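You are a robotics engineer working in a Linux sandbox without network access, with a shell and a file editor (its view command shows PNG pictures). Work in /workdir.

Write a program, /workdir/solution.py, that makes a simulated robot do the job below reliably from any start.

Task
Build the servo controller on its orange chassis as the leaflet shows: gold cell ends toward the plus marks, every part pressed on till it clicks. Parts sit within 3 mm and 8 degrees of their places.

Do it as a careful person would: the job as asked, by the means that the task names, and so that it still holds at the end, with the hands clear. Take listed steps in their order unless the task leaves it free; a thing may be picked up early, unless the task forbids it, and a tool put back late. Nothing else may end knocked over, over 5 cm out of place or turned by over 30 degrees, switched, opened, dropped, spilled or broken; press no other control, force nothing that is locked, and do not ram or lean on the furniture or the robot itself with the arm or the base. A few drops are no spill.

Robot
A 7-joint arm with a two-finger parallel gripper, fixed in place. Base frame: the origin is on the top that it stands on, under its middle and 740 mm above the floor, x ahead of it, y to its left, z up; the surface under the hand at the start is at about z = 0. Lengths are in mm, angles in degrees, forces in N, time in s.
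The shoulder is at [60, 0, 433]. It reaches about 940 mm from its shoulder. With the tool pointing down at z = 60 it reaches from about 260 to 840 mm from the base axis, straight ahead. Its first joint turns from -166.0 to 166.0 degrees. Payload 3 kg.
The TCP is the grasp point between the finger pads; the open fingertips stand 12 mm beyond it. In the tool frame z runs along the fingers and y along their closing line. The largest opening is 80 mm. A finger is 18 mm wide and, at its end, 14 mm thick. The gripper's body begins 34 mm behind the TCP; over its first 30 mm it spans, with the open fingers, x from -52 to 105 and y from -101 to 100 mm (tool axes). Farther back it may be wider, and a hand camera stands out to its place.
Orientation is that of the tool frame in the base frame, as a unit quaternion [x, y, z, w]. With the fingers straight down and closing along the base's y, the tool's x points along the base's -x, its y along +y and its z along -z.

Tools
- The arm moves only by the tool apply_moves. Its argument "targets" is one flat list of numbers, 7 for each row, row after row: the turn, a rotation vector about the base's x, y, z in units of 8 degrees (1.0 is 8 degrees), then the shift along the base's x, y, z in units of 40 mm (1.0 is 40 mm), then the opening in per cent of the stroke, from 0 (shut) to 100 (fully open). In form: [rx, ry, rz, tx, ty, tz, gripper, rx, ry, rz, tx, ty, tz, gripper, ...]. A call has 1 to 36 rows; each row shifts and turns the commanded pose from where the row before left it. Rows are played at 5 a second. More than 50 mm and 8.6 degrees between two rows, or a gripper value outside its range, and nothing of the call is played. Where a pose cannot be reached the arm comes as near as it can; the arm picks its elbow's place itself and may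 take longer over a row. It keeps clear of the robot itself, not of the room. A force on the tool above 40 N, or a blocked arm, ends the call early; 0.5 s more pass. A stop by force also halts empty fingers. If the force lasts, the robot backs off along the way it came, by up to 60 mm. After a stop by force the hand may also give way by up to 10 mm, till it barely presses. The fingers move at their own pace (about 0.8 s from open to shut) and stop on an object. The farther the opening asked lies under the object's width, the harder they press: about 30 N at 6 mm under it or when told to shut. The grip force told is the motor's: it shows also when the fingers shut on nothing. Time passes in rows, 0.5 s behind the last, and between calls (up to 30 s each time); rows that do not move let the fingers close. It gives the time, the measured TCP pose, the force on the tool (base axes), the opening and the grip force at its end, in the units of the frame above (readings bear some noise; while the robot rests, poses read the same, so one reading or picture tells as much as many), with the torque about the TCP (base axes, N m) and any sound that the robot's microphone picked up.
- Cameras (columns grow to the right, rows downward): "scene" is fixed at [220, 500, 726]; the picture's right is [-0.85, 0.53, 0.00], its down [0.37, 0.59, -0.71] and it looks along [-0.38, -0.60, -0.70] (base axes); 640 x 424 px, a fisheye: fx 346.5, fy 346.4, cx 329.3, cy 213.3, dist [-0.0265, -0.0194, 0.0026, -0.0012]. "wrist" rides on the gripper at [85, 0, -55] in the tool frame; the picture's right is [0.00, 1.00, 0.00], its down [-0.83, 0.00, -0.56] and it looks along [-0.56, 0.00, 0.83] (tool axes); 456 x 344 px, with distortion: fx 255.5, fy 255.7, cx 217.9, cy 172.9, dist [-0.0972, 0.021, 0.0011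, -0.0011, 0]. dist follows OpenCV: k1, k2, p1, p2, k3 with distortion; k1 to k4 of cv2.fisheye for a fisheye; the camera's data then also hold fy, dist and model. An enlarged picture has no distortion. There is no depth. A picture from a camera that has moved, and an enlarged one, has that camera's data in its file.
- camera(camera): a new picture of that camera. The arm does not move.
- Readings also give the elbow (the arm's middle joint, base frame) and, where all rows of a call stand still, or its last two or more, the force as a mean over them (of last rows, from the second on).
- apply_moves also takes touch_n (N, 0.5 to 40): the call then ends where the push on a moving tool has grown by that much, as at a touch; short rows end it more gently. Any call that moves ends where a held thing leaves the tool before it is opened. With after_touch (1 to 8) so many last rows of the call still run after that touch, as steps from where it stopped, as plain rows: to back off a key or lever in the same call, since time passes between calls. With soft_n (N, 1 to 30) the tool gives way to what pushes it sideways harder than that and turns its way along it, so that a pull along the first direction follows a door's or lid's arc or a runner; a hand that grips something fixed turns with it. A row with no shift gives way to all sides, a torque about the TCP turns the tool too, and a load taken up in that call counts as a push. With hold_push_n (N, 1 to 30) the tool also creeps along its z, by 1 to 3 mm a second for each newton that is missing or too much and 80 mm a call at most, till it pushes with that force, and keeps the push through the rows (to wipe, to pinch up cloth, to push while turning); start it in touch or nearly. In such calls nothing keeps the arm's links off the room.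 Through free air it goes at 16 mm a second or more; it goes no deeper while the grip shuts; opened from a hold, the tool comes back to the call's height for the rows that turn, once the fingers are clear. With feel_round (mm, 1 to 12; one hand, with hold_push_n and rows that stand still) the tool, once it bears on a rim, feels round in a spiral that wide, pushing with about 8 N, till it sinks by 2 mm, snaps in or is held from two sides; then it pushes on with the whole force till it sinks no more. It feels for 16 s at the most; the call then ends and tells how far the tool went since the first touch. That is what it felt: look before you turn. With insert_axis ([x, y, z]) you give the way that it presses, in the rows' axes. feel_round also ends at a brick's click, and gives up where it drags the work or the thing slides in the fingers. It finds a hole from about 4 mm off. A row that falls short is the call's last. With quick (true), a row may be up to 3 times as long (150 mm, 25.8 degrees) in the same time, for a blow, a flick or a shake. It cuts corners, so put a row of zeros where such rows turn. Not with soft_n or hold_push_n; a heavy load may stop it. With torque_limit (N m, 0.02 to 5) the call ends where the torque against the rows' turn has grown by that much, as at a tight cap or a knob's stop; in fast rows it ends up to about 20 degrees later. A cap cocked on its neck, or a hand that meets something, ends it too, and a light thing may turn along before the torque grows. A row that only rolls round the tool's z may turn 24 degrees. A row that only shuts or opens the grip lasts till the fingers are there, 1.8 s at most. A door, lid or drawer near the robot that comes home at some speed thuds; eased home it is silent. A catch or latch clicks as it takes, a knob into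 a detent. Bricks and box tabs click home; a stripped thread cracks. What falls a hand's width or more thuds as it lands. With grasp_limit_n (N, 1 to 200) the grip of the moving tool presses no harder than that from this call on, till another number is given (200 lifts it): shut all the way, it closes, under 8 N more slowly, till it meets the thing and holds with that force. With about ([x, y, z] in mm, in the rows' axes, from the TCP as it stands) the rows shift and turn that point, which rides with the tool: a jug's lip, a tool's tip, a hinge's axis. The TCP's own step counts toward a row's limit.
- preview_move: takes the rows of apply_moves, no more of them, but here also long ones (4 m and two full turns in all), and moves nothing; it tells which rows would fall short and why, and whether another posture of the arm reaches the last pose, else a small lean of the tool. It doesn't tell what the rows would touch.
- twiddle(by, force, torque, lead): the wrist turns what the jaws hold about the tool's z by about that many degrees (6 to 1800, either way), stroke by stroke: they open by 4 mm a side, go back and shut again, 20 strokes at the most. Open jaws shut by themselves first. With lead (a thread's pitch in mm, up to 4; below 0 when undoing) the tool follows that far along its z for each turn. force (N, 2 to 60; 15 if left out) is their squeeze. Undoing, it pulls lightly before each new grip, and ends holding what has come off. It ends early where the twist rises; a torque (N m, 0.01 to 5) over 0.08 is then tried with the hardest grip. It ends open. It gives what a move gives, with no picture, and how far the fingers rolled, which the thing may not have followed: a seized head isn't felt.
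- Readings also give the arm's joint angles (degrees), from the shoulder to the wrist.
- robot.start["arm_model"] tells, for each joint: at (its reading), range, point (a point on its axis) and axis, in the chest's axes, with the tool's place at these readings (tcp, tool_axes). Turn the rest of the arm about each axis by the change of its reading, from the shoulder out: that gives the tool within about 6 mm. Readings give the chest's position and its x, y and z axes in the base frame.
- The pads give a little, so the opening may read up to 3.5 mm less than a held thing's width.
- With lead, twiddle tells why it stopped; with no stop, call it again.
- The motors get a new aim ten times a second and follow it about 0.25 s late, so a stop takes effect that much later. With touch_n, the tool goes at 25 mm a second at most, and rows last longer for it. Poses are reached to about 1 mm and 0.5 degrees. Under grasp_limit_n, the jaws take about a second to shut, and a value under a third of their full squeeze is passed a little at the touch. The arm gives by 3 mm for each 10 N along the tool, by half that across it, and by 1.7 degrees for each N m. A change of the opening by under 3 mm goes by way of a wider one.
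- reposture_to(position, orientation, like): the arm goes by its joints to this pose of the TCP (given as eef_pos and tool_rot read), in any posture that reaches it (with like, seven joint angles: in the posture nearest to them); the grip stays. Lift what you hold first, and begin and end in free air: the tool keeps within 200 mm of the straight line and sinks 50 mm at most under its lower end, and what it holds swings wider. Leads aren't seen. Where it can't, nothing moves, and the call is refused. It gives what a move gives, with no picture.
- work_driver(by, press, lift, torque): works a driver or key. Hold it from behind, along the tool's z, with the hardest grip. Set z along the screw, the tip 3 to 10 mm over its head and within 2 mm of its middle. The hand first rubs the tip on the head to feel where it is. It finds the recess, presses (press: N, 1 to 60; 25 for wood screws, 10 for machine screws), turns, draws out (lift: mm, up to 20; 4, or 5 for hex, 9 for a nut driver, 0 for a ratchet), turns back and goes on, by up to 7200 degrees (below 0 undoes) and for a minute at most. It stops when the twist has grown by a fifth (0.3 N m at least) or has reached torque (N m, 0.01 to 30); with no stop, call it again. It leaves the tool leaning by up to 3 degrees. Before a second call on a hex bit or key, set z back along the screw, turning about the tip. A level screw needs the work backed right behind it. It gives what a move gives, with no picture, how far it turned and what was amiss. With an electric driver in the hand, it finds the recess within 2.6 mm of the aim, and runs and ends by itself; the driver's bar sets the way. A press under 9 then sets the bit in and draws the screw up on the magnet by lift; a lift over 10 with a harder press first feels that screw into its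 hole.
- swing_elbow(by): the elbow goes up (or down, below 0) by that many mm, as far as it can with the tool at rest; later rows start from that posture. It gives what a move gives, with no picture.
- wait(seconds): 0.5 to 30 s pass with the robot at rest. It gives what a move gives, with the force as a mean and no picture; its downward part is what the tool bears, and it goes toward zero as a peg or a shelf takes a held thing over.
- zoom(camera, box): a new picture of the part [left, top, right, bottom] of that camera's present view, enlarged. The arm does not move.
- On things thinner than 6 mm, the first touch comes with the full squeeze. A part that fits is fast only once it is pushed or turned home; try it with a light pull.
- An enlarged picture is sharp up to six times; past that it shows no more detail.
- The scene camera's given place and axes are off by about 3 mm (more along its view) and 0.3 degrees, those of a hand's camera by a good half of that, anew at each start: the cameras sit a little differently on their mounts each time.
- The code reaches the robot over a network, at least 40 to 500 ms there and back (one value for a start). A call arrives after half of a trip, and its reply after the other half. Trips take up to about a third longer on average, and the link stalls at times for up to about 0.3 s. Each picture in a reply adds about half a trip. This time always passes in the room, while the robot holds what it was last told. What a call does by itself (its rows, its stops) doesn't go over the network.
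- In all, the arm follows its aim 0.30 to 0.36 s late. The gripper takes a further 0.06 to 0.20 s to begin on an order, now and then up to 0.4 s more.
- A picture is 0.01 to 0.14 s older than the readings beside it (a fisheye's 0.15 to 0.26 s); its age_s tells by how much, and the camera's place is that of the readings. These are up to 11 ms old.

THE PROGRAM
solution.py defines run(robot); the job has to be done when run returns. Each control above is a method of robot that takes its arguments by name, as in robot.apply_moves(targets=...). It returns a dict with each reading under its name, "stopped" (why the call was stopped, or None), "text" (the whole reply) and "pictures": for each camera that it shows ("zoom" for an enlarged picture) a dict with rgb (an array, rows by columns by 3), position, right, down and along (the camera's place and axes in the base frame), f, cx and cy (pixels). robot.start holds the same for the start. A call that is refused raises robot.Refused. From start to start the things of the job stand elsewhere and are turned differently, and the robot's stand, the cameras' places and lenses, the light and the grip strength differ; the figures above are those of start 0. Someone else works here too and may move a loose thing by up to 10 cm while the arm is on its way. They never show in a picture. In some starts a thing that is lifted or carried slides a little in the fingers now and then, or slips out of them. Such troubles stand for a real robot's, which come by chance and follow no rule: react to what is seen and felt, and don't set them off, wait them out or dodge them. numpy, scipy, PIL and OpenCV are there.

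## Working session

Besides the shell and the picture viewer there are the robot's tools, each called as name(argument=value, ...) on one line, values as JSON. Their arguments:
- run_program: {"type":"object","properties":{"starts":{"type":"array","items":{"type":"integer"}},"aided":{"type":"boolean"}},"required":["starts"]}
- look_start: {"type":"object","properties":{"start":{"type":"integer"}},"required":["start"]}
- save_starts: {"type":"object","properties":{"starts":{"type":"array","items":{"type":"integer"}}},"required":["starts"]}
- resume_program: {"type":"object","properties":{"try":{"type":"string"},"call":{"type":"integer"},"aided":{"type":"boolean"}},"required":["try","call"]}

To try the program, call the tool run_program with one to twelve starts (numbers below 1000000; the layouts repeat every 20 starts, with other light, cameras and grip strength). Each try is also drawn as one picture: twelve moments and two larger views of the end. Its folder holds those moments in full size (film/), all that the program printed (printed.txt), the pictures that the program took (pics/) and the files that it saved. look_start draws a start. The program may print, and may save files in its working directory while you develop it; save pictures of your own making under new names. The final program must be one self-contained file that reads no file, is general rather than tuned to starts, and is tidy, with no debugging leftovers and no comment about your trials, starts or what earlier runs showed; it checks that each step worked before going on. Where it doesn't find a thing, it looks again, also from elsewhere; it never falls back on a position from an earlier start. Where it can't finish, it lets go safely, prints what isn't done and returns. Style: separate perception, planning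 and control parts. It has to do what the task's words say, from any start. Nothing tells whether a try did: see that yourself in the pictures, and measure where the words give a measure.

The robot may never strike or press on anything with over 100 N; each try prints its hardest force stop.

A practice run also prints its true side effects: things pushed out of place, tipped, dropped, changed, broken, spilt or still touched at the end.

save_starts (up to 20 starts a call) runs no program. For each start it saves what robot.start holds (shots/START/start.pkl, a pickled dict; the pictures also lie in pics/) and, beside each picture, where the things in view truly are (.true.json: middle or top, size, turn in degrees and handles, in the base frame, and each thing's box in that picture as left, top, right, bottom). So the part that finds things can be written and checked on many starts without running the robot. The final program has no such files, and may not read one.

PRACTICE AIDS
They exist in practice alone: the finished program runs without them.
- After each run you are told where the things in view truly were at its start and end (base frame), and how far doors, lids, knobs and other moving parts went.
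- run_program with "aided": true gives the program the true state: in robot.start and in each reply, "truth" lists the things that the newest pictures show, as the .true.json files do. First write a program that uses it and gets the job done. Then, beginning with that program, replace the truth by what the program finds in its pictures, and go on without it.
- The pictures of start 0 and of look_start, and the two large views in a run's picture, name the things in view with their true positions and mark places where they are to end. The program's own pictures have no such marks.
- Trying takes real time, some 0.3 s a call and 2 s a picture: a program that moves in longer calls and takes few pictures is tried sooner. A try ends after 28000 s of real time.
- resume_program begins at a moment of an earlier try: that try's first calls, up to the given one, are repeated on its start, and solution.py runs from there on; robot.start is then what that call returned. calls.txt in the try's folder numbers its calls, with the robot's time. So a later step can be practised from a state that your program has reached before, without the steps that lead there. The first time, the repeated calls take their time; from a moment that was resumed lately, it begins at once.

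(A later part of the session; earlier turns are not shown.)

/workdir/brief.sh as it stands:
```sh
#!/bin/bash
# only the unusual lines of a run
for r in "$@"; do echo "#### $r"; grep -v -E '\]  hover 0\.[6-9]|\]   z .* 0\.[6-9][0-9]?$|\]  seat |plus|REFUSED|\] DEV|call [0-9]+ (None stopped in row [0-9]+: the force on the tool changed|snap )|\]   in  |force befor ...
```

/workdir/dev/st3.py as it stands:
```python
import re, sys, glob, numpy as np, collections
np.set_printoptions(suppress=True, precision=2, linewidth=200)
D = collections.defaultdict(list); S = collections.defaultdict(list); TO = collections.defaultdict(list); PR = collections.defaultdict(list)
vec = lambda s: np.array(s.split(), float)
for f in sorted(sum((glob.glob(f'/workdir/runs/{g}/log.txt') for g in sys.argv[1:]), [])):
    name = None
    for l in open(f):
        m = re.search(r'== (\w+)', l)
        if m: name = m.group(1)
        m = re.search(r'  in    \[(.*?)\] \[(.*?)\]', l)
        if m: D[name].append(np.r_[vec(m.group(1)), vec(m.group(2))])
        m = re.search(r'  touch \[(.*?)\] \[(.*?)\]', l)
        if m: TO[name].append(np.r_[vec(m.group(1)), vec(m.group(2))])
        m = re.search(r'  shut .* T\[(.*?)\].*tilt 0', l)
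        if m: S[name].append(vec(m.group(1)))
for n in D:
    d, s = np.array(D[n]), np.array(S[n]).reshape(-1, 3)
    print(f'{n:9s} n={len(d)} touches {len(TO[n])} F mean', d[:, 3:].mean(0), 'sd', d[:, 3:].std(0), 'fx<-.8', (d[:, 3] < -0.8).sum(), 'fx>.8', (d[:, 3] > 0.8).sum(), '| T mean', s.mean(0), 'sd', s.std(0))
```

run_program(starts=[124,125,126,127,128,129,130,131,132,133,134,136], aided=true)

```text
start 124: the program ran to its end; ended at 1096 s after 660 calls; force stops 0; side effects: none; picture: runs/062_start124/film.png
truly, at the start (base frame, mm): main board middle [399.0, 218.0, 26.0], turned 83.0 degrees; display module middle [268.0, 388.0, 9.0], turned 118.0 degrees; driver module middle [279.0, 262.0, 11.0], turned 41.0 degrees; relay middle [407.0, 107.0, 11.0], turned 21.0 degrees; fuse middle [250.0, 217.0, 10.0], turned 117.0 degrees; terminal block middle [408.0, -14.0, 10.0], turned -34.0 degrees; buzzer middle [140.0, 270.0, 9.0], turned 61.0 degrees; lithium cell middle [195.0, -284.0, 9.0], turned 91.0 degrees; lithium cell middle [451.0, -180.0, 9.0], turned -122.0 degrees; controller hood middle [344.0, -194.0, 29.0], turned -92.0 degrees; knob middle [153.0, -248.0, 9.0], turned 151.0 degrees; servo controller leaflet middle [597.0, 44.0, 133.0], turned -90.0 degrees; cell rest middle [195.0, -130.0, 7.0], turned -90.0 degrees
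truly, at the end (base frame, mm): main board middle [294.0, 50.0, 49.0], turned -90.0 degrees; display module middle [294.0, 110.0, 42.0], turned 90.0 degrees; driver module middle [294.0, 79.0, 43.0], turned 90.0 degrees; relay middle [294.0, 53.0, 44.0], turned 90.0 degrees; fuse middle [294.0, 31.0, 43.0], turned 90.0 degrees; terminal block middle [294.0, 9.0, 43.0], turned -90.0 degrees; controller hood middle [270.0, 50.0, 52.0], turned -90.0 degrees; knob middle [294.0, -17.0, 74.0], turned 118.0 degrees; cell rest middle [195.0, -130.0, 7.0], turned -90.0 degrees; servo controller leaflet middle [597.0, 44.0, 133.0], turned -90.0 degrees
The servo controller is built.

start 125: the program ran to its end; ended at 1029 s after 734 calls; force stops 0; side effects: none; picture: runs/062_start125/film.png
truly, at the start (base frame, mm): main board middle [438.0, 452.0, 26.0], turned -20.0 degrees; display module middle [360.0, 217.0, 9.0], turned 171.0 degrees; driver module middle [280.0, 365.0, 11.0], turned -160.0 degrees; relay middle [176.0, 409.0, 11.0], turned -68.0 degrees; fuse middle [316.0, 317.0, 10.0], turned 115.0 degrees; terminal block middle [437.0, 215.0, 10.0], turned 91.0 degrees; buzzer middle [148.0, 327.0, 9.0], turned -115.0 degrees; lithium cell middle [429.0, 36.0, 9.0], turned -153.0 degrees; controller hood middle [329.0, -241.0, 29.0], turned 14.0 degrees; knob middle [371.0, 93.0, 9.0], turned -108.0 degrees; thumb nut middle [200.0, 565.0, 7.0], turned -90.0 degrees; index pin middle [195.0, 635.0, 33.0], turned -90.0 degrees; pin stand middle [195.0, 635.0, 11.0], turned -90.0 degrees; joint servo middle [282.0, 580.0, 16.0], turned 96.0 degrees; joint servo middle [278.0, 645.0, 16.0], turned -84.0 degrees; counterweight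 middle [365.0, 625.0, 7.0], turned -90.0 degrees
truly, at the end (base frame, mm): main board middle [294.0, 150.0, 49.0], turned -90.0 degrees; display module middle [294.0, 210.0, 42.0], turned 90.0 degrees; driver module middle [294.0, 179.0, 43.0], turned -90.0 degrees; relay middle [294.0, 153.0, 44.0], turned -90.0 degrees; fuse middle [294.0, 131.0, 43.0], turned 90.0 degrees; terminal block middle [294.0, 109.0, 43.0], turned -90.0 degrees; controller hood middle [270.0, 150.0, 52.0], turned -90.0 degrees; knob middle [294.0, 83.0, 74.0], turned -166.0 degrees; cell rest middle [195.0, -30.0, 7.0], turned -90.0 degrees; servo controller leaflet middle [595.0, 161.0, 133.0], turned -91.0 degrees
truly, parts that move: lower arm link turns from -20 (shut) to 40 (open) degrees: 25 at the start, 25 to 25 on the way, 25 at the end
The servo controller is built.

start 126: the program ran to its end; ended at 1150 s after 724 calls; force stops 0; side effects: none; picture: runs/062_start126/film.png
truly, at the start (base frame, mm): main board middle [431.0, 469.0, 26.0], turned -74.0 degrees; display module middle [216.0, 441.0, 9.0], turned 162.0 degrees; driver module middle [323.0, 461.0, 11.0], turned 90.0 degrees; relay middle [329.0, 399.0, 11.0], turned -95.0 degrees; fuse middle [257.0, 617.0, 10.0], turned 91.0 degrees; terminal block middle [364.0, 129.0, 10.0], turned 161.0 degrees; buzzer middle [234.0, 543.0, 9.0], turned 86.0 degrees; lithium cell middle [240.0, -15.0, 9.0], turned 25.0 degrees; lithium cell middle [390.0, 296.0, 9.0], turned -69.0 degrees; controller hood middle [383.0, -44.0, 29.0], turned -78.0 degrees; knob middle [236.0, -97.0, 9.0], turned 50.0 degrees; thumb nut middle [200.0, 665.0, 7.0], turned -90.0 degrees; index pin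 middle [195.0, 735.0, 33.0], turned -90.0 degrees; cell rest middle [195.0, 70.0, 7.0], turned -90.0 degrees; joint servo middle [282.0, 680.0, 16.0], turned 96.0 degrees
truly, at the end (base frame, mm): main board middle [294.0, 250.0, 49.0], turned -90.0 degrees; display module middle [294.0, 310.0, 42.0], turned -90.0 degrees; driver module middle [294.0, 279.0, 43.0], turned 90.0 degrees; relay middle [294.0, 253.0, 44.0], turned -90.0 degrees; fuse middle [294.0, 231.0, 43.0], turned 90.0 degrees; terminal block middle [294.0, 209.0, 43.0], turned 90.0 degrees; controller hood middle [270.0, 250.0, 52.0], turned -90.0 degrees; knob middle [294.0, 183.0, 74.0], turned -45.0 degrees; cell rest middle [195.0, 70.0, 7.0], turned -90.0 degrees; servo controller leaflet middle [595.0, 306.0, 133.0], turned -90.0 degrees
Could not look at [ 119. -335.]: there is no clear way for the arm
The main board is not where it was.
Trouble with the buzzer: the arm was stopped: the held thing left the tool; the commanded pose is now the measured one.
The buzzer is no longer in the fingers.
The servo controller is built.

start 127: the program ran to its end; ended at 1260 s after 726 calls; force stops 0; side effects: none; picture: runs/062_start127/film.png
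truly, at the start (base frame, mm): main board middle [215.0, 298.0, 26.0], turned 31.0 degrees; display module middle [161.0, 90.0, 9.0], turned -137.0 degrees; driver module middle [266.0, 132.0, 11.0], turned 168.0 degrees; relay middle [372.0, 271.0, 11.0], turned -107.0 degrees; fuse middle [235.0, 94.0, 10.0], turned -57.0 degrees; terminal block middle [296.0, 223.0, 10.0], turned 132.0 degrees; buzzer middle [202.0, 168.0, 9.0], turned 48.0 degrees; lithium cell middle [590.0, -61.0, 9.0], turned 165.0 degrees; lithium cell middle [350.0, -133.0, 13.0], turned 150.0 degrees; controller hood middle [597.0, -267.0, 29.0], turned 153.0 degrees; knob middle [507.0, 38.0, 9.0], turned -23.0 degrees; servo controller leaflet middle [591.0, 237.0, 133.0], turned -45.0 degrees
truly, at the end (base frame, mm): main board middle [385.0, 31.0, 49.0], turned -45.0 degrees; display module middle [342.0, 74.0, 42.0], turned -45.0 degrees; driver module middle [364.0, 52.0, 43.0], turned 135.0 degrees; relay middle [383.0, 33.0, 44.0], turned 135.0 degrees; fuse middle [398.0, 18.0, 43.0], turned 135.0 degrees; terminal block middle [414.0, 2.0, 43.0], turned 135.0 degrees; controller hood middle [368.0, 14.0, 52.0], turned -45.0 degrees; knob middle [432.0, -16.0, 74.0], turned -60.0 degrees; cell rest middle [338.0, -154.0, 7.0], turned -30.0 degrees; servo controller leaflet middle [591.0, 237.0, 133.0], turned -45.0 degrees
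truly, parts that move: lower arm link turns from -20 (shut) to 40 (open) degrees: 25 at the start, 25 to 25 on the way, 25 at the end; forearm link turns from -30 (shut) to 45 (open) degrees: 25 at the start, 25 to 25 on the way, 25 at the end
The servo controller is built.

start 128: the program ran to its end; ended at 1111 s after 718 calls; force stops 0; side effects: none; picture: runs/062_start128/film.png
truly, at the start (base frame, mm): main board middle [400.0, 363.0, 26.0], turned -99.0 degrees; display module middle [368.0, 211.0, 9.0], turned 99.0 degrees; driver module middle [248.0, 417.0, 11.0], turned -125.0 degrees; relay middle [90.0, 366.0, 11.0], turned -115.0 degrees; fuse middle [526.0, 439.0, 10.0], turned -12.0 degrees; terminal block middle [413.0, 240.0, 10.0], turned 88.0 degrees; buzzer middle [166.0, 435.0, 9.0], turned -29.0 degrees; lithium cell middle [283.0, -28.0, 9.0], turned -82.0 degrees; lithium cell middle [188.0, -141.0, 9.0], turned 74.0 degrees; controller hood middle [428.0, -140.0, 29.0], turned 172.0 degrees; knob middle [442.0, 34.0, 9.0], turned -48.0 degrees; servo controller leaflet middle [587.0, 171.0, 133.0], turned -92.0 degrees; cell rest middle [195.0, -30.0, 7.0], turned -90.0 degrees
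truly, at the end (base frame, mm): main board middle [294.0, 150.0, 49.0], turned -90.0 degrees; display module middle [294.0, 210.0, 42.0], turned 90.0 degrees; driver module middle [294.0, 179.0, 43.0], turned -90.0 degrees; relay middle [294.0, 153.0, 44.0], turned -90.0 degrees; fuse middle [294.0, 131.0, 43.0], turned 90.0 degrees; terminal block middle [294.0, 109.0, 43.0], turned 90.0 degrees; controller hood middle [270.0, 150.0, 52.0], turned -90.0 degrees; knob middle [294.0, 83.0, 74.0], turned -122.0 degrees; cell rest middle [195.0, -30.0, 7.0], turned -90.0 degrees; servo controller leaflet middle [587.0, 171.0, 133.0], turned -92.0 degrees
The servo controller is built.

start 129: the program ran to its end; ended at 974 s after 663 calls; force stops 1, the hardest at 40 N; side effects: none; picture: runs/062_start129/film.png
truly, at the start (base frame, mm): main board middle [593.0, 6.0, 26.0], turned -141.0 degrees; display module middle [313.0, 199.0, 9.0], turned -154.0 degrees; driver module middle [535.0, 123.0, 11.0], turned 77.0 degrees; relay middle [474.0, -162.0, 11.0], turned 158.0 degrees; fuse middle [387.0, 16.0, 10.0], turned 125.0 degrees; terminal block middle [466.0, -37.0, 10.0], turned -8.0 degrees; buzzer middle [288.0, 124.0, 9.0], turned 138.0 degrees; lithium cell middle [366.0, -217.0, 9.0], turned 16.0 degrees; controller hood middle [175.0, -302.0, 29.0], turned -136.0 degrees; knob middle [288.0, -339.0, 9.0], turned 23.0 degrees; servo controller leaflet middle [535.0, -310.0, 133.0], turned -136.0 degrees; joint servo middle [610.0, 211.0, 16.0], turned 51.0 degrees; thumb nut middle [541.0, 258.0, 7.0], turned -135.0 degrees
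truly, at the end (base frame, mm): main board middle [314.0, -102.0, 49.0], turned -135.0 degrees; display module middle [356.0, -59.0, 42.0], turned -135.0 degrees; driver module middle [334.0, -81.0, 43.0], turned -135.0 degrees; relay middle [316.0, -100.0, 44.0], turned 45.0 degrees; fuse middle [301.0, -115.0, 43.0], turned 46.0 degrees; terminal block middle [285.0, -131.0, 43.0], turned -135.0 degrees; controller hood middle [297.0, -85.0, 52.0], turned -135.0 degrees; knob middle [267.0, -149.0, 74.0], turned -102.0 degrees; cell rest middle [117.0, -159.0, 7.0], turned -135.0 degrees; servo controller leaflet middle [535.0, -310.0, 133.0], turned -136.0 degrees
truly, parts that move: lower arm link turns from -20 (shut) to 40 (open) degrees: 25 at the start, 25 to 25 on the way, 25 at the end
The servo controller is built.

start 130: the program ran to its end; ended at 1060 s after 727 calls; force stops 0; side effects: none; picture: runs/062_start130/film.png
truly, at the start (base frame, mm): main board middle [215.0, 331.0, 26.0], turned 165.0 degrees; display module middle [424.0, 201.0, 9.0], turned -79.0 degrees; driver module middle [365.0, -16.0, 11.0], turned -76.0 degrees; relay middle [344.0, 230.0, 11.0], turned -50.0 degrees; fuse middle [237.0, 196.0, 10.0], turned -13.0 degrees; terminal block middle [405.0, 46.0, 10.0], turned -168.0 degrees; buzzer middle [433.0, 90.0, 9.0], turned 89.0 degrees; lithium cell middle [408.0, -81.0, 9.0], turned 171.0 degrees; controller hood middle [373.0, -251.0, 29.0], turned 63.0 degrees; knob middle [199.0, -242.0, 9.0], turned 147.0 degrees; cell rest middle [195.0, -130.0, 7.0], turned -90.0 degrees; servo controller leaflet middle [586.0, 50.0, 133.0], turned -90.0 degrees
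truly, at the end (base frame, mm): main board middle [294.0, 50.0, 49.0], turned -90.0 degrees; display module middle [294.0, 110.0, 42.0], turned -90.0 degrees; driver module middle [294.0, 79.0, 43.0], turned 90.0 degrees; relay middle [294.0, 53.0, 44.0], turned -90.0 degrees; fuse middle [294.0, 31.0, 43.0], turned 89.0 degrees; terminal block middle [294.0, 9.0, 43.0], turned 90.0 degrees; controller hood middle [270.0, 50.0, 52.0], turned -90.0 degrees; knob middle [294.0, -17.0, 74.0], turned 104.0 degrees; cell rest middle [195.0, -130.0, 7.0], turned -90.0 degrees; servo controller leaflet middle [586.0, 50.0, 133.0], turned -90.0 degrees
The servo controller is built.

start 131: the program ran to its end; ended at 1209 s after 675 calls; force stops 0; side effects: none; picture: runs/062_start131/film.png
truly, at the start (base frame, mm): main board middle [412.0, -173.0, 26.0], turned 59.0 degrees; display module middle [695.0, 46.0, 9.0], turned 14.0 degrees; driver module middle [394.0, 220.0, 11.0], turned -88.0 degrees; relay middle [321.0, 222.0, 11.0], turned 20.0 degrees; fuse middle [569.0, 1.0, 10.0], turned 75.0 degrees; terminal block middle [478.0, 134.0, 10.0], turned 6.0 degrees; buzzer middle [507.0, 94.0, 9.0], turned 105.0 degrees; lithium cell middle [98.0, -255.0, 9.0], turned 118.0 degrees; lithium cell middle [281.0, -145.0, 9.0], turned -129.0 degrees; controller hood middle [209.0, -363.0, 29.0], turned -142.0 degrees; knob middle [175.0, -219.0, 9.0], turned -160.0 degrees; thumb nut middle [612.0, 329.0, 7.0], turned -135.0 degrees; joint servo middle [680.0, 281.0, 16.0], turned 51.0 degrees; index pin middle [658.0, 382.0, 33.0], turned -135.0 degrees; pin stand middle [658.0, 382.0, 11.0], turned -135.0 degrees; joint servo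 middle [723.0, 330.0, 16.0], turned -129.0 degrees
truly, at the end (base frame, mm): main board middle [385.0, -31.0, 49.0], turned -135.0 degrees; display module middle [427.0, 11.0, 42.0], turned 45.0 degrees; driver module middle [405.0, -11.0, 43.0], turned -135.0 degrees; relay middle [387.0, -29.0, 44.0], turned 45.0 degrees; fuse middle [371.0, -45.0, 43.0], turned 45.0 degrees; terminal block middle [356.0, -60.0, 43.0], turned 45.0 degrees; controller hood middle [368.0, -14.0, 52.0], turned -135.0 degrees; knob middle [337.0, -79.0, 74.0], turned 63.0 degrees; cell rest middle [187.0, -88.0, 7.0], turned -135.0 degrees; servo controller leaflet middle [591.0, -238.0, 133.0], turned -135.0 degrees
The servo controller is built.

start 132: the program ran to its end; ended at 1393 s after 871 calls; force stops 0; side effects: none; picture: runs/062_start132/film.png
truly, at the start (base frame, mm): main board middle [628.0, 77.0, 26.0], turned 152.0 degrees; display module middle [349.0, 164.0, 9.0], turned -82.0 degrees; driver module middle [284.0, 65.0, 11.0], turned -29.0 degrees; relay middle [490.0, -66.0, 11.0], turned 170.0 degrees; fuse middle [449.0, -6.0, 10.0], turned -55.0 degrees; terminal block middle [542.0, -76.0, 10.0], turned -158.0 degrees; buzzer middle [441.0, 55.0, 9.0], turned 161.0 degrees; lithium cell middle [-41.0, -156.0, 9.0], turned -53.0 degrees; lithium cell middle [46.0, -215.0, 9.0], turned -177.0 degrees; controller hood middle [146.0, -420.0, 29.0], turned 110.0 degrees; knob middle [-5.0, -294.0, 9.0], turned 99.0 degrees; joint servo middle [610.0, 211.0, 16.0], turned 51.0 degrees; thumb nut middle [541.0, 258.0, 7.0], turned -135.0 degrees; index pin middle [587.0, 311.0, 33.0], turned -135.0 degrees; joint servo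 middle [653.0, 259.0, 16.0], turned -129.0 degrees; pin stand middle [587.0, 311.0, 11.0], turned -135.0 degrees
truly, at the end (base frame, mm): main board middle [314.0, -102.0, 49.0], turned -135.0 degrees; display module middle [356.0, -59.0, 42.0], turned -135.0 degrees; driver module middle [334.0, -81.0, 43.0], turned 45.0 degrees; relay middle [316.0, -100.0, 44.0], turned 45.0 degrees; fuse middle [301.0, -115.0, 43.0], turned -135.0 degrees; terminal block middle [285.0, -131.0, 43.0], turned 45.0 degrees; controller hood middle [297.0, -85.0, 52.0], turned -135.0 degrees; knob middle [267.0, -149.0, 74.0], turned -36.0 degrees; cell rest middle [117.0, -159.0, 7.0], turned -135.0 degrees; servo controller leaflet middle [520.0, -308.0, 133.0], turned -135.0 degrees
truly, parts that move: lower arm link turns from -20 (shut) to 40 (open) degrees: 25 at the start, 25 to 25 on the way, 25 at the end; forearm link turns from -30 (shut) to 45 (open) degrees: 25 at the start, 25 to 25 on the way, 25 at the end; arm turret turns from -135 (shut) to 45 (open) degrees: -90 at the start, -90 to -90 on the way, -90 at the end
Something popped off as the knob went on, and has not clicked again.
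The servo controller is built.

start 133: the program ran to its end; ended at 964 s after 650 calls; force stops 0; side effects: none; picture: runs/062_start133/film.png
truly, at the start (base frame, mm): main board middle [410.0, 362.0, 26.0], turned -104.0 degrees; display module middle [313.0, 414.0, 9.0], turned 41.0 degrees; driver module middle [361.0, 180.0, 11.0], turned 172.0 degrees; relay middle [231.0, 325.0, 11.0], turned -140.0 degrees; fuse middle [40.0, 319.0, 10.0], turned 98.0 degrees; terminal block middle [117.0, 302.0, 10.0], turned -169.0 degrees; buzzer middle [289.0, 465.0, 9.0], turned 53.0 degrees; lithium cell middle [450.0, 81.0, 9.0], turned -103.0 degrees; lithium cell middle [397.0, 112.0, 9.0], turned -87.0 degrees; controller hood middle [356.0, -136.0, 29.0], turned -96.0 degrees; thumb nut middle [200.0, 565.0, 7.0], turned -90.0 degrees; joint servo middle [282.0, 580.0, 16.0], turned 96.0 degrees; index pin middle [195.0, 635.0, 33.0], turned -90.0 degrees; pin stand middle [195.0, 635.0, 11.0], turned -90.0 degrees; joint servo middle [278.0, 645.0, 16.0], turned -84.0 degrees; counterweight middle [365.0, 625.0, 7.0], turned -90.0 degrees
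truly, at the end (base frame, mm): main board middle [294.0, 150.0, 49.0], turned -90.0 degrees; display module middle [294.0, 210.0, 42.0], turned 90.0 degrees; driver module middle [294.0, 179.0, 43.0], turned -90.0 degrees; relay middle [294.0, 153.0, 44.0], turned -90.0 degrees; fuse middle [294.0, 131.0, 43.0], turned 89.0 degrees; terminal block middle [294.0, 109.0, 43.0], turned 90.0 degrees; controller hood middle [270.0, 150.0, 52.0], turned -90.0 degrees; knob middle [294.0, 83.0, 74.0], turned -11.0 degrees; cell rest middle [195.0, -30.0, 7.0], turned -90.0 degrees; servo controller leaflet middle [592.0, 109.0, 133.0], turned -92.0 degrees
The servo controller is built.

start 134: the program ran to its end; ended at 985 s after 701 calls; force stops 0; side effects: none; picture: runs/062_start134/film.png
truly, at the start (base frame, mm): main board middle [341.0, 471.0, 26.0], turned 94.0 degrees; display module middle [170.0, 320.0, 9.0], turned 102.0 degrees; driver module middle [447.0, 138.0, 11.0], turned 62.0 degrees; relay middle [338.0, 347.0, 11.0], turned 29.0 degrees; fuse middle [430.0, 192.0, 10.0], turned -81.0 degrees; terminal block middle [290.0, 288.0, 10.0], turned 7.0 degrees; buzzer middle [372.0, 276.0, 9.0], turned -168.0 degrees; lithium cell middle [314.0, -231.0, 9.0], turned 90.0 degrees; lithium cell middle [472.0, -177.0, 9.0], turned -41.0 degrees; controller hood middle [365.0, -33.0, 29.0], turned -175.0 degrees; knob middle [337.0, -162.0, 9.0], turned -4.0 degrees; servo controller leaflet middle [592.0, 146.0, 133.0], turned -92.0 degrees; cell rest middle [195.0, -30.0, 7.0], turned -90.0 degrees
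truly, at the end (base frame, mm): main board middle [294.0, 150.0, 49.0], turned -90.0 degrees; display module middle [294.0, 210.0, 42.0], turned 90.0 degrees; driver module middle [294.0, 179.0, 43.0], turned 90.0 degrees; relay middle [294.0, 153.0, 44.0], turned -90.0 degrees; fuse middle [294.0, 131.0, 43.0], turned -90.0 degrees; terminal block middle [294.0, 109.0, 43.0], turned -90.0 degrees; controller hood middle [270.0, 150.0, 52.0], turned -90.0 degrees; knob middle [294.0, 83.0, 74.0], turned -49.0 degrees; cell rest middle [195.0, -30.0, 7.0], turned -90.0 degrees; servo controller leaflet middle [592.0, 146.0, 133.0], turned -92.0 degrees
Could not look at [260. 151.]: there is no clear way for the arm
The servo controller is built.

start 136: the program ran to its end; ended at 1269 s after 758 calls; force stops 0; side effects: none; picture: runs/062_start136/film.png
truly, at the start (base frame, mm): main board middle [403.0, 367.0, 26.0], turned 3.0 degrees; display module middle [320.0, 232.0, 9.0], turned 144.0 degrees; driver module middle [417.0, 91.0, 11.0], turned -164.0 degrees; relay middle [113.0, 259.0, 11.0], turned 79.0 degrees; fuse middle [209.0, 182.0, 10.0], turned -165.0 degrees; terminal block middle [440.0, 186.0, 10.0], turned -1.0 degrees; buzzer middle [290.0, 302.0, 9.0], turned -6.0 degrees; lithium cell middle [204.0, -114.0, 13.0], turned -89.0 degrees; lithium cell middle [344.0, -125.0, 9.0], turned -9.0 degrees; controller hood middle [379.0, -319.0, 29.0], turned -120.0 degrees; lower arm link middle [322.0, 690.0, 132.0], turned to 25.0 degrees (shut -20.0, open 40.0); joint servo middle [282.0, 480.0, 16.0], turned 96.0 degrees; joint servo middle [278.0, 545.0, 16.0], turned -84.0 degrees; forearm link middle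 [397.0, 690.0, 113.0], turned to 25.0 degrees (shut -30.0, open 45.0); counterweight middle [365.0, 525.0, 7.0], turned -90.0 degrees; thumb nut middle [200.0, 465.0, 7.0], turned -90.0 degrees
truly, at the end (base frame, mm): main board middle [294.0, 50.0, 49.0], turned -90.0 degrees; display module middle [294.0, 110.0, 42.0], turned -90.0 degrees; driver module middle [294.0, 79.0, 43.0], turned -90.0 degrees; relay middle [294.0, 53.0, 44.0], turned -89.0 degrees; fuse middle [294.0, 31.0, 43.0], turned 90.0 degrees; terminal block middle [294.0, 9.0, 43.0], turned 90.0 degrees; controller hood middle [270.0, 50.0, 52.0], turned -90.0 degrees; knob middle [294.0, -17.0, 74.0], turned -23.0 degrees; cell rest middle [228.0, -114.0, 7.0], turned -89.0 degrees; servo controller leaflet middle [587.0, 84.0, 133.0], turned -92.0 degrees
truly, parts that move: lower arm link turns from -20 (shut) to 40 (open) degrees: 25 at the start, 25 to 25 on the way, 25 at the end; forearm link turns from -30 (shut) to 45 (open) degrees: 25 at the start, 25 to 25 on the way, 25 at the end; arm turret turns from -135 (shut) to 45 (open) degrees: -90 at the start, -90 to -90 on the way, -90 at the end
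The driver module is not where it was.
The servo controller is built.
```

```bash
cd /workdir; ./brief.sh runs/062_start132 | tail -60; echo ------; grep -n "cell" -A3 runs/062_start136/log.txt | cut -c1-260 | head -120
```

```text
#### runs/062_start132

------
11:[86] found first cell 0.91 [ 344.2 -125.1] -9 T[-0.1  0.1 -0. ] yaw -0.3 tilt 0
12:[86] found second cell 0.8 [ 203.3 -114.9] -89 T[0.7 0.8 4. ] yaw -0.2 tilt 0
13-[86] found hood 0.82 [ 380.7 -318.9] -120 T[-1.7 -0.1  0. ] yaw -0.3 tilt 0
14-[86] found knob 0.92 [ 133.8 -186.1] -6 T?
15:[86] found cell rest 0.78 [ 227.7 -113.4] 91 T?
16-[86] == main board  cpu 18 call 111
17-[88]  hover 0.71 33 71 [  35.   34.    9.  132.  -20.   14. -122.] T[ 1.9 -0.7  0.4] yaw -1.0 tilt 0
18-[90]   z [-0.1  0.  -0.3] 0.75
--
97:[151] == first cell  cpu 50 call 524
98-[153]  hover 0.88 22 80 [ -20.   31.  -10.  138. -155.  -13. -134.] T[-0.1  0.1 -0.1] yaw -0.3 tilt 0
99-[155]   z [ 0.1 -0.   0. ] 0.95
100-[157]   shut 64.5 [ 0.6  0.2 -0.2] [-0.1 -0.3 -0. ] [-0. -0.  0.] 0.79 T[ 0.4 -0.5  0.1] yaw -0.2 tilt 0 in tool [-0.6  0.1 20.3] 90.0
--
106:[157]   press first cell [-0.2 -0.5  0.2] [-0.4 -0.1  5.6] 1
107:[157] == second cell  cpu 52 call 572
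108-[159]  hover 0.8 95 29 [-58.  32.  -3. 149.  30.  50.  -3.] T[ 0.7  0.8 -0.1] yaw -0.2 tilt 0
109-[161]   z [ 0.   0.3 -0.1] 0.88
110-[163]   shut 17.5 [-0.6 -0.2  0.5] [-0.   0.1 -0. ] [ 0.   0.  -0.1] 0.88 T[-0.7 -0.2 -0.6] yaw 0.0 tilt 1 in tool [-6.9 -0.  18.3] -180.0
--
121:[169]   press second cell [-0.1 -0.8 -0.5] [0.6 0.2 5.3] 1
122-[169] == hood  cpu 64 call 648
123-[171] CHECK (-0.1 -0.3  0.4) ( 0.3 -0.3  0.2) ( 0.1 -0.3 -0.5) (-0.1 -0.3  0. ) (-0.2 -0.3  0. ) (-0.4  0.  -0.1) (-0.1  0.1 -0.5) ( 0.2 -0.  -0.1) (-0.4 -0.  -1.1)
124-[173]  hover 0.84 62 29 [ 28.  44. -50. 143.  51.  16.  55.] T[-1.7 -0.1 -0.1] yaw -0.3 tilt 0grep: runs/runs/062_start132/log.txt: No such file or directory
```

View /workdir/runs/062_start136/film.png

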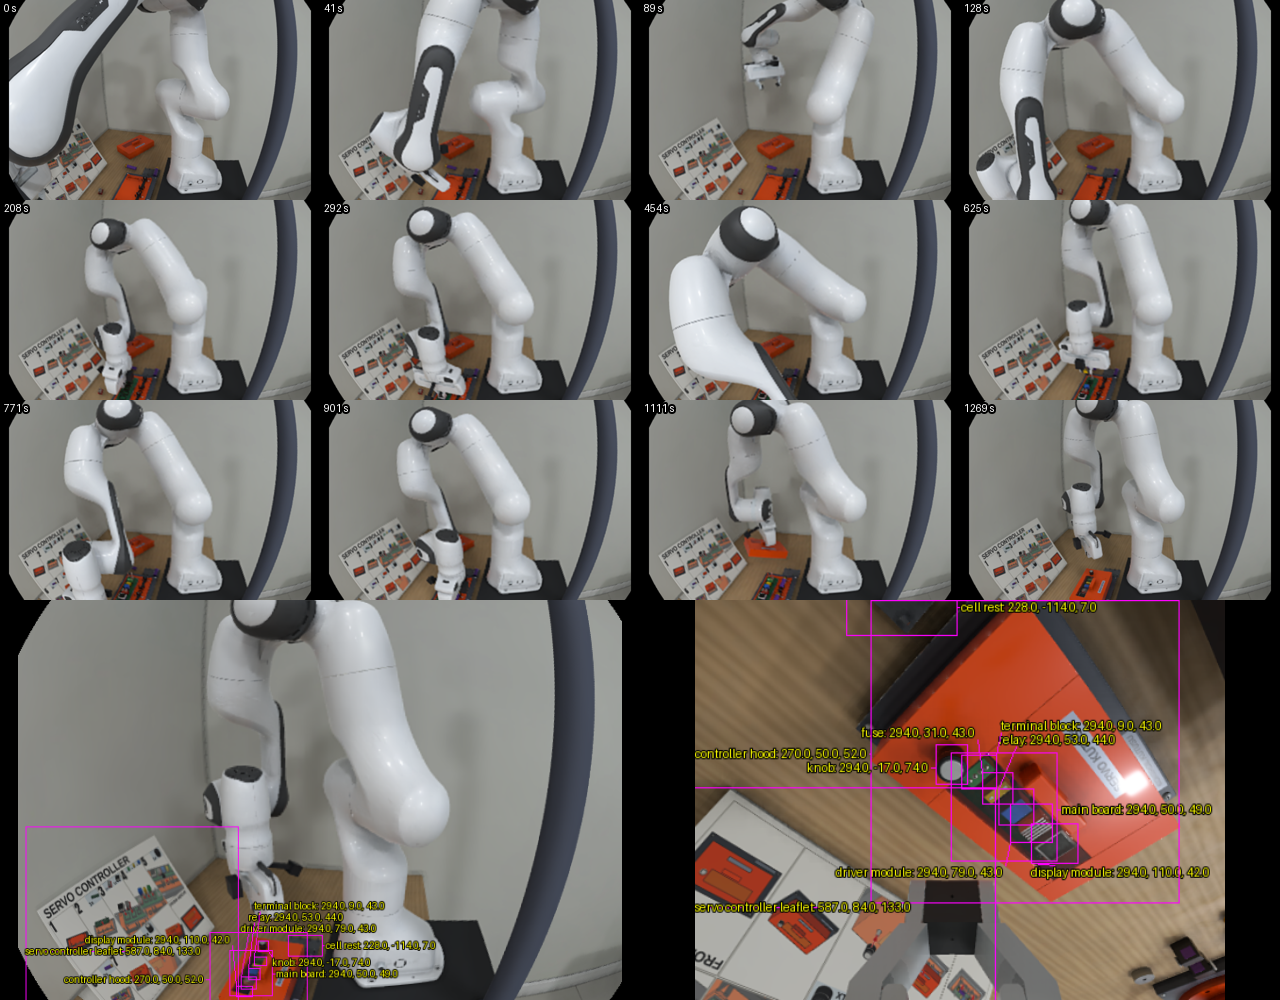

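```bash
cd /workdir; awk '/== hood/{f=1} f' runs/062_start132/log.txt | cut -c1-240; echo; python dev/st3.py '06*' 2>&1 | tail -30
```

```text
[158] == hood  cpu 46 call 633
[160] CHECK ( 0.1 -0.2  0.4) (-0.3 -0.6  0.2) (-0.4  0.3 -0.5) ( 0.  -0.3  0. ) (-0.4  0.2  0. ) ( 0.3  0.  -0.1) (-0.3  0.2 -0.5) (-0.1  0.4 -1.1) ( 0.4 -0.1 -0.1)
[162]  hover 0.92 26 29 [-62.  22. -12. 148.  21.  12. -23.] T[-0.9  0.3 -0.1] yaw 0.2 tilt 0
[164]   z [-0.   0.2  0.2] 0.88
[166]   shut 13.6 [-0.3  0.5  0.6] [-0.1  0.2  0. ] [-0.  0.  0.] 0.78 T[-0.2 -0.   0.1] yaw 0.3 tilt 0 in tool [-0.6 -5.  54.8] 0.0
[166] REFUSED 70 [-68.9  22.3   3.5 142.6  89.3  -5.  -92.7] [ -78.2   23.5   20.4  136.7  158.7  -22.5 -164. ] it found no way there; nothing moved 13.6
[166]  seat 15 [ -50.   18.   45.  158.  127.  -16. -179.] centred by [ 0. -0.  0.]
[166]   in    [ 0.1  0.  -2.3] [-0.3  0.   1.1]
[166]     call 690 snap None [0.  0.4 3.9]
[166]    force before/after 1.4 [0.  0.4 3.9] z 7.4
[166]   press hood [ 0.4 -0.2  0.4] [0.  0.4 3.9] 1
[166] == knob  cpu 47 call 691
[168]  hover 0.87 13 33 [ -62.   28.  -22.  155.   96.   10. -182.] T[ 0.4 -0.9  0.3] yaw 0.0 tilt 0
[170]   z [-0.2  0.1 -0.2] 0.88
[172]   shut 17.2 [-1.8 -0.5  0.5] [ 0.3 -0.1  0. ] [ 0.  0. -0.] 0.95 T[-0.2 -0.4 -0.3] yaw 0.0 tilt 0 in tool [-2.1  0.  16.4] 179.8
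[172]  seat 9 [-55.  16.  29. 152. 148. -15. -86.] centred by [ 0. -0.  0.]
[172]   in    [ 0.2  0.2 -5.7] [-0.  -0.4  0.1]
[172]     call 734 snap, pop None [-0.1  0.3  4.3]
[172]    force before/after 1.8 [-0.1  0.3  4.3] z 7.3
[172]   press knob [0.5 0.5 0.3] [-0.1  0.3  4.3] 1
[172]   press hood [-0.3  0.3  0.2] [-0.1  0.2 13.7] 0
[172]   press knob [-0.3 -0.4  0.2] [1.7 0.4 6.4] 0
[172] PRINT Something popped off as the knob went on, and has not clicked again.
[174]  hover 0.77 30 33 [-69.  18.  46. 156. 130. -17. -66.] T[-0.5  0.2  0.3] yaw -0.0 tilt 0
[176]   z [ 0.1 -0.1 -0.3] 0.7
[178]   shut 17.3 [ 0.5 -0.2 -0.2] [ 0.1 -0.5  0. ] [-0.  0. -0.] 0.87 T[ 0.9  0.3 -0.6] yaw 0.0 tilt 0 in tool [-0.4  0.  15.9] -179.9
[178]     call 774 pop, pop None [-1.1 -0.3 -0.5]
[178]   drawn [-0.1 -0.1  0.2] 3
[178] REFUSED 70 [-78.6  21.2  56.9 158.4 117.7 -20.1 -59.4] [-42.5  18.5  -3.9 160.6  51.5   1.6 -56. ] it found no way there; nothing moved 17.3
[178]  park at [ 260. -328.] lean 0
[178]     call 782 None stopped in row 10: the force on the tool changed by as much as was asked; the commanded pose now lie [0.7 0.4 1.3]
[178]     call 794 snap None [ 0.  -0.1  2.9]
[178]    force before/after 1.3 [ 0.  -0.1  2.9] z 8.4
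[178]   press main board [0.4 0.1 1.4] [ 0.  -0.1  2.9] 1
[178]   press hood [-0.4 -0.4  0.4] [ 0.1 -3.1 10. ] 0
[178]   press main board [0.3 0.1 1.2] [-0.1 -2.2  9.6] 0
[180]  hover 0.89 11 33 [-37.  28. -10. 149.  54.   6. -92.] T[0.  1.  0.4] yaw 0.0 tilt 0
[182]   z [-0.2 -0.2  0.4] 0.89
[184]   shut 17.1 [ 0.4  0.4 -0.4] [ 0.1 -0.2  0. ] [-0.1  0.  -0. ] 0.94 T[ 0.5  0.  -0.3] yaw -0.0 tilt 0 in tool [ 0.3  0.  15.3] -135.1
[184]  seat 10 [-70.  19.  48. 156. 128. -18. -86.] centred by [ 0. -0.  0.]
[184]   in    [-0.2  0.6 -6.5] [ 0.2 -1.4 -0.3]
[184]     call 864 snap None [ 0.1 -0.2  1. ]
[184]    force before/after 0.1 [ 0.1 -0.2  1. ] z 7.5
[184]   press knob [-0.4 -0.3  0.5] [ 0.1 -0.2  1. ] 1
[184] PRINT The servo controller is built.

main      n=36 touches 0 F mean [-0.11 -0.17  0.48] sd [0.53 0.45 0.89] fx<-.8 3 fx>.8 0 | T mean [ 0.13  0.02 -0.42] sd [0.35 0.38 0.26]
display   n=36 touches 0 F mean [-0.3  -0.02 -0.15] sd [0.72 0.34 0.56] fx<-.8 3 fx>.8 0 | T mean [ 0.25  0.05 -0.19] sd [0.99 0.33 0.62]
driver    n=36 touches 4 F mean [-0.06 -0.02  0.  ] sd [0.46 0.34 0.37] fx<-.8 3 fx>.8 1 | T mean [ 0.25 -0.05 -0.52] sd [0.39 0.31 0.25]
relay     n=36 touches 1 F mean [-0.24 -0.03 -0.12] sd [0.6  0.49 0.3 ] fx<-.8 5 fx>.8 0 | T mean [ 0.22  0.03 -0.07] sd [0.46 0.36 0.32]
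fuse      n=36 touches 0 F mean [-0.14  0.05 -0.02] sd [0.46 0.53 0.18] fx<-.8 4 fx>.8 2 | T mean [ 0.27  0.03 -0.09] sd [0.48 0.3  0.24]
terminal  n=36 touches 7 F mean [-0.39  0.08 -0.16] sd [0.81 0.43 0.28] fx<-.8 7 fx>.8 1 | T mean [ 0.41 -0.    0.07] sd [0.43 0.31 0.25]
buzzer    n=35 touches 0 F mean [ 0.06 -0.   -0.24] sd [0.3  0.36 0.5 ] fx<-.8 0 fx>.8 1 | T mean [-0.12  0.03  0.49] sd [0.41 0.31 0.23]
first     n=36 touches 0 F mean [-0.01 -0.54 -0.38] sd [0.33 1.31 1.08] fx<-.8 0 fx>.8 0 | T mean [ 0.   -0.05  0.09] sd [0.63 0.29 0.24]
second    n=35 touches 0 F mean [ 0.02 -0.75 -0.27] sd [0.33 1.35 0.89] fx<-.8 0 fx>.8 0 | T mean [-0.11 -0.02  0.09] sd [0.48 0.35 0.24]
hood      n=35 touches 1 F mean [0.1  0.19 0.98] sd [0.77 0.62 1.02] fx<-.8 1 fx>.8 3 | T mean [-0.07 -0.04  0.08] sd [0.38 0.33 0.24]
knob      n=37 touches 2 F mean [-0.33 -0.24 -0.08] sd [0.64 0.47 0.22] fx<-.8 6 fx>.8 0 | T mean [ 0.12 -0.04 -0.36] sd [0.34 0.32 0.26]
```

```bash
cd /workdir; for f in runs/059* runs/06[01]*; do if grep -q pop $f/log.txt; then echo "## $f"; grep -E "pop|snap|drawn|press" $f/log.txt | awk '/press hood/{c++} c>=1' | cut -c1-150; fi; done | head -120; grep -n "pop" runs/062_start132/calls.txt | head; ls runs/062_start132
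```

```text
## runs/059_start94
[156]   press hood [-0.1 -0.4  0.2] [-0.2  0.4 10.7] 0
[156]   press knob [-0.1 -0.   0.2] [ 0.  -0.1  7. ] 0
[156] PRINT Something popped off as the knob went on, and has not clicked again.
[162]     call 796 pop, pop None [ 0.   0.3 -0.4]
[162]   drawn [-0.  -0.2  0.2] 3
[162]     call 816 snap None [ 1.  -0.5  2.8]
[162]   press main board [ 0.2 -0.5  1.3] [ 1.  -0.5  2.8] 1
[162]     call 826 snap None [ 0.1 -0.2  4.3]
[162]   press hood [0.2 0.1 0.4] [ 0.1 -0.2  4.3] 1
[162]   press main board [-0.1 -0.   1.3] [-0.4 -0.3 10. ] 0
[168]     call 884 snap None [0.1 0.1 0.5]
[168]   press knob [0.1 0.5 0.5] [0.1 0.1 0.5] 1
## runs/059_start95
[148]   press hood [ 0.6 -0.2  0.5] [-0.2  1.7  4.3] 1
[148]     call 694 pop None [-2.   0.1 -0. ]
[154] PRINT Trouble with the knob: the board has popped off under it.
[160]   drawn [-0.1 -0.2 -0.2] 1
[160]     call 762 snap None [0.  0.7 4.5]
[160]   press main board [-0.2  0.4  1.5] [0.  0.7 4.5] 1
[166]     call 804 snap None [-0.2 -0.1  1.8]
[166]   press knob [ 0.5 -0.1  0.8] [-0.2 -0.1  1.8] 1
## runs/059_start96
[180]   press hood [ 0.5 -0.2  0.2] [-0.1  1.   4.2] 1
[180]     call 775 pop None [-2.2 -0.7  0.7]
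[186] PRINT Trouble with the knob: the board has popped off under it.
[192]   drawn [-0.3  0.  -0. ] 1
[192]     call 850 snap None [-0.5  0.4  6.6]
[192]   press main board [-0.6  0.3  1.3] [-0.5  0.4  6.6] 1
[198]     call 895 snap None [-0.1  0.2  0.1]
[198]   press knob [ 0.4 -0.3  0.2] [-0.1  0.2  0.1] 1
## runs/059_start97
[151]   press hood [-0.5 -0.4  0.7] [ 0.1 -0.1  3.5] 1
[151]     call 669 pop None [-1.4  0.5  0.1]
[157] PRINT Trouble with the knob: the board has popped off under it.
[163]   drawn [0.2 0.1 0. ] 1
[163]     call 742 snap None [ 0.  -0.1  2.2]
[163]   press main board [0.1 0.2 1.8] [ 0.  -0.1  2.2] 1
[169]     call 789 snap None [-0.1 -0.1  1.4]
[169]   press knob [-0.  -0.4  0.6] [-0.1 -0.1  1.4] 1
## runs/059_start98
[123]   press hood [ 0.8 -0.1  0.1] [0.  0.2 3.1] 1
[123]     call 654 pop None [-0.8  1.4  0.3]
[129]     call 698 snap None [ 0.4 -0.1  1.4]
[129]   press knob [-0.2  0.2  0.6] [ 0.4 -0.1  1.4] 1
[129]   press hood [ 0.2 -0.2  0.1] [-0.6  0.2  9.7] 0
[129]   press knob [-0.2 -0.1  0.1] [-0.4 -1.1  6.5] 0
[129] PRINT Something popped off as the knob went on, and has not clicked again.
[135]     call 738 pop None [-0.3  0.1  0.5]
[135]   drawn [ 0.1  0.  -0.3] 2
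[135]     call 755 snap None [-0.3 -0.2  2.2]
[135]   press main board [-0.2 -0.1  1.2] [-0.3 -0.2  2.2] 1
[135]   press hood [0.1 0.4 0.2] [-0.2  0.2  8.9] 0
[135]   press main board [ 0.1 -0.4  1.1] [-0.4  0.9 10. ] 0
[141]     call 823 snap None [-0.1  0.2  0.5]
[141]   press knob [ 0.2 -0.2  0.3] [-0.1  0.2  0.5] 1
## runs/059_start99
[116]   press hood [0.3 0.4 0.7] [ 0.8 -1.   4.5] 1
[116]     call 639 pop None [-1.4  1.7  0.7]
[122] PRINT Trouble with the knob: the board has popped off under it.
[128]   drawn [ 0.1  0.2 -0.1] 1
[128]     call 710 snap None [ 1.3 -1.1  2.7]
[128]   press main board [0.2 0.3 1.7] [ 1.3 -1.1  2.7] 1
[134]     call 755 snap None [-0.3 -0.2  1.3]
[134]   press knob [0.6 0.6 0.6] [-0.3 -0.2  1.3] 1
## runs/060_start102
[167]   press hood [0.5 0.6 0.7] [1.1 1.7 7. ] 1
[173]     call 694 pop None [-0.4 -0.2 -0. ]
[173] PRINT Trouble with the knob: the board has popped off under it.
[179]   drawn [ 0.   0.1 -0.1] 1
[179]     call 730 snap None [0.  0.7 6.6]
[179]   press main board [-0.3 -0.2  1.3] [0.  0.7 6.6] 1
[185]     call 774 snap None [-0.2  0.2  0.1]
[185]   press knob [0.9 0.1 0.6] [-0.2  0.2  0.1] 1
## runs/060_start106
[143]   press hood [0.1 0.2 0.3] [-0.2 -0.   4.1] 1
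[149]     call 696 snap None [-0.1  0.   1. ]
[149]   press knob [-0.2  0.5  0.2] [-0.1  0.   1. ] 1
## runs/061_start118
[321]   press hood [-0.4  0.7  0.7] [-0.1  0.3  3. ] 1
[327]     call 1110 snap None [0.1 0.  0.5]
[327]   press knob [-0.3 -0.   1. ] [0.1 0.  0.5] 1
bench.pkl
c119.pkl
c169.pkl
c216.pkl
c263.pkl
c313.pkl
c364.pkl
c437.pkl
c485.pkl
c560.pkl
c633.pkl
c691.pkl
calls.txt
cells.png
film
film.png
log.txt
p001.json
p001.png
p002.json
p002.png
p003.json
p003.png
p004.json
p004.png
p005.json
p005.png
p006.json
p006.png
p007.json
p007.png
p008.json
p008.png
p009.json
p009.png
p010.json
p010.png
p011.json
p011.png
p012.json
p012.png
p013.json
p013.png
p014.json
p014.png
p015.json
p015.png
p016.json
p016.png
p017.json
p017.png
p018.json
p018.png
p019.json
p019.png
p020.json
p020.png
p021.json
p021.png
p022.json
p022.png
p023.json
p023.png
p024.json
p024.png
p025.json
p025.png
p026.json
p026.png
p027.json
p027.png
p028.json
p028.png
p029.json
p029.png
p030.json
p030.png
p031.json
p031.png
p032.json
p032.png
p033.json
p033.png
p034.json
p034.png
p035.json
p035.png
p036.json
p036.png
p037.json
p037.png
p038.json
p038.png
p039.json
p039.png
p040.json
p040.png
p041.json
p041.png
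p042.json
p042.png
p043.json
p043.png
p044.json
p044.png
p045.json
p045.png
p046.json
p046.png
p047.json
p047.png
p048.json
p048.png
p049.json
p049.png
p050.json
p050.png
p051.json
p051.png
p052.json
p052.png
p053.json
p053.png
p054.json
p054.png
p055.json
p055.png
p056.json
p056.png
p057.json
p057.png
p058.json
p058.png
p059.json
p059.png
p060.json
p060.png
p061.json
p061.png
p062.json
p062.png
p063.json
p063.png
p064.json
p064.png
p065.json
p065.png
p066.json
p066.png
p067.json
p067.png
p068.json
p068.png
p069.json
p069.png
p070.json
p070.png
p071.json
p071.png
p072.json
p072.png
p073.json
p073.png
p074.json
p074.png
p075.json
p075.png
p076.json
p076.png
p077.json
p077.png
p078.json
p078.png
p079.json
p079.png
p080.json
p080.png
p081.json
p081.png
p082.json
p082.png
p083.json
p083.png
p084.json
p084.png
p085.json
p085.png
p086.json
p086.png
p087.json
p087.png
p088.json
p088.png
p089.json
p089.png
p090.json
p090.png
p091.json
p091.png
p092.json
p092.png
p093.json
p093.png
p094.json
p094.png
p095.json
p095.png
p096.json
p096.png
p097.json
p097.png
p098.json
p098.png
p099.json
p099.png
p100.json
p100.png
p101.json
p101.png
p102.json
p102.png
p103.json
p103.png
p104.json
p104.png
p105.json
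p105.png
p106.json
p106.png
p107.json
p107.png
p108.json
p108.png
p109.json
p109.png
p110.json
p110.png
p111.json
p111.png
p112.json
p112.png
p113.json
p113.png
p114.json
p114.png
p115.json
p115.png
p116.json
p116.png
p117.json
p117.png
p118.json
p118.png
p119.json
p119.png
p120.json
p120.png
p121.json
p121.png
p122.json
p122.png
p123.json
p123.png
p124.json
p124.png
p125.json
p125.png
p126.json
p126.png
p127.json
p127.png
p128.json
p128.png
p129.json
p129.png
p130.json
p130.png
p131.json
p131.png
p132.json
p132.png
p133.json
p133.png
p134.json
p134.png
p135.json
p135.png
p136.json
p136.png
p137.json
p137.png
p138.json
p138.png
p139.json
p139.png
p140.json
p140.png
p141.json
p141.png
p142.json
p142.png
p143.json
p143.png
p144.json
p144.png
p145.json
p145.png
p146.json
p146.png
p147.json
p147.png
p148.json
p148.png
p149.json
p149.png
p150.json
p150.png
p151.json
p151.png
p152.json
p152.png
p153.json
p153.png
p154.json
p154.png
p155.json
p155.png
p156.json
p156.png
p157.json
p157.png
p158.json
p158.png
p159.json
p159.png
p160.json
p160.png
p161.json
p161.png
p162.json
p162.png
p163.json
p163.png
p164.json
p164.png
p165.json
p165.png
p166.json
p166.png
p167.json
p167.png
p168.json
p168.png
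p169.json
p169.png
p170.json
p170.png
p171.json
p171.png
p172.json
p172.png
p173.json
p173.png
p174.json
p174.png
p175.json
p175.png
p176.json
p176.png
p177.json
p177.png
p178.json
p178.png
p179.json
p179.png
p180.json
p180.png
p181.json
p181.png
p182.json
p182.png
p183.json
p183.png
p184.json
p184.png
pics
printed.txt
solution.py
```

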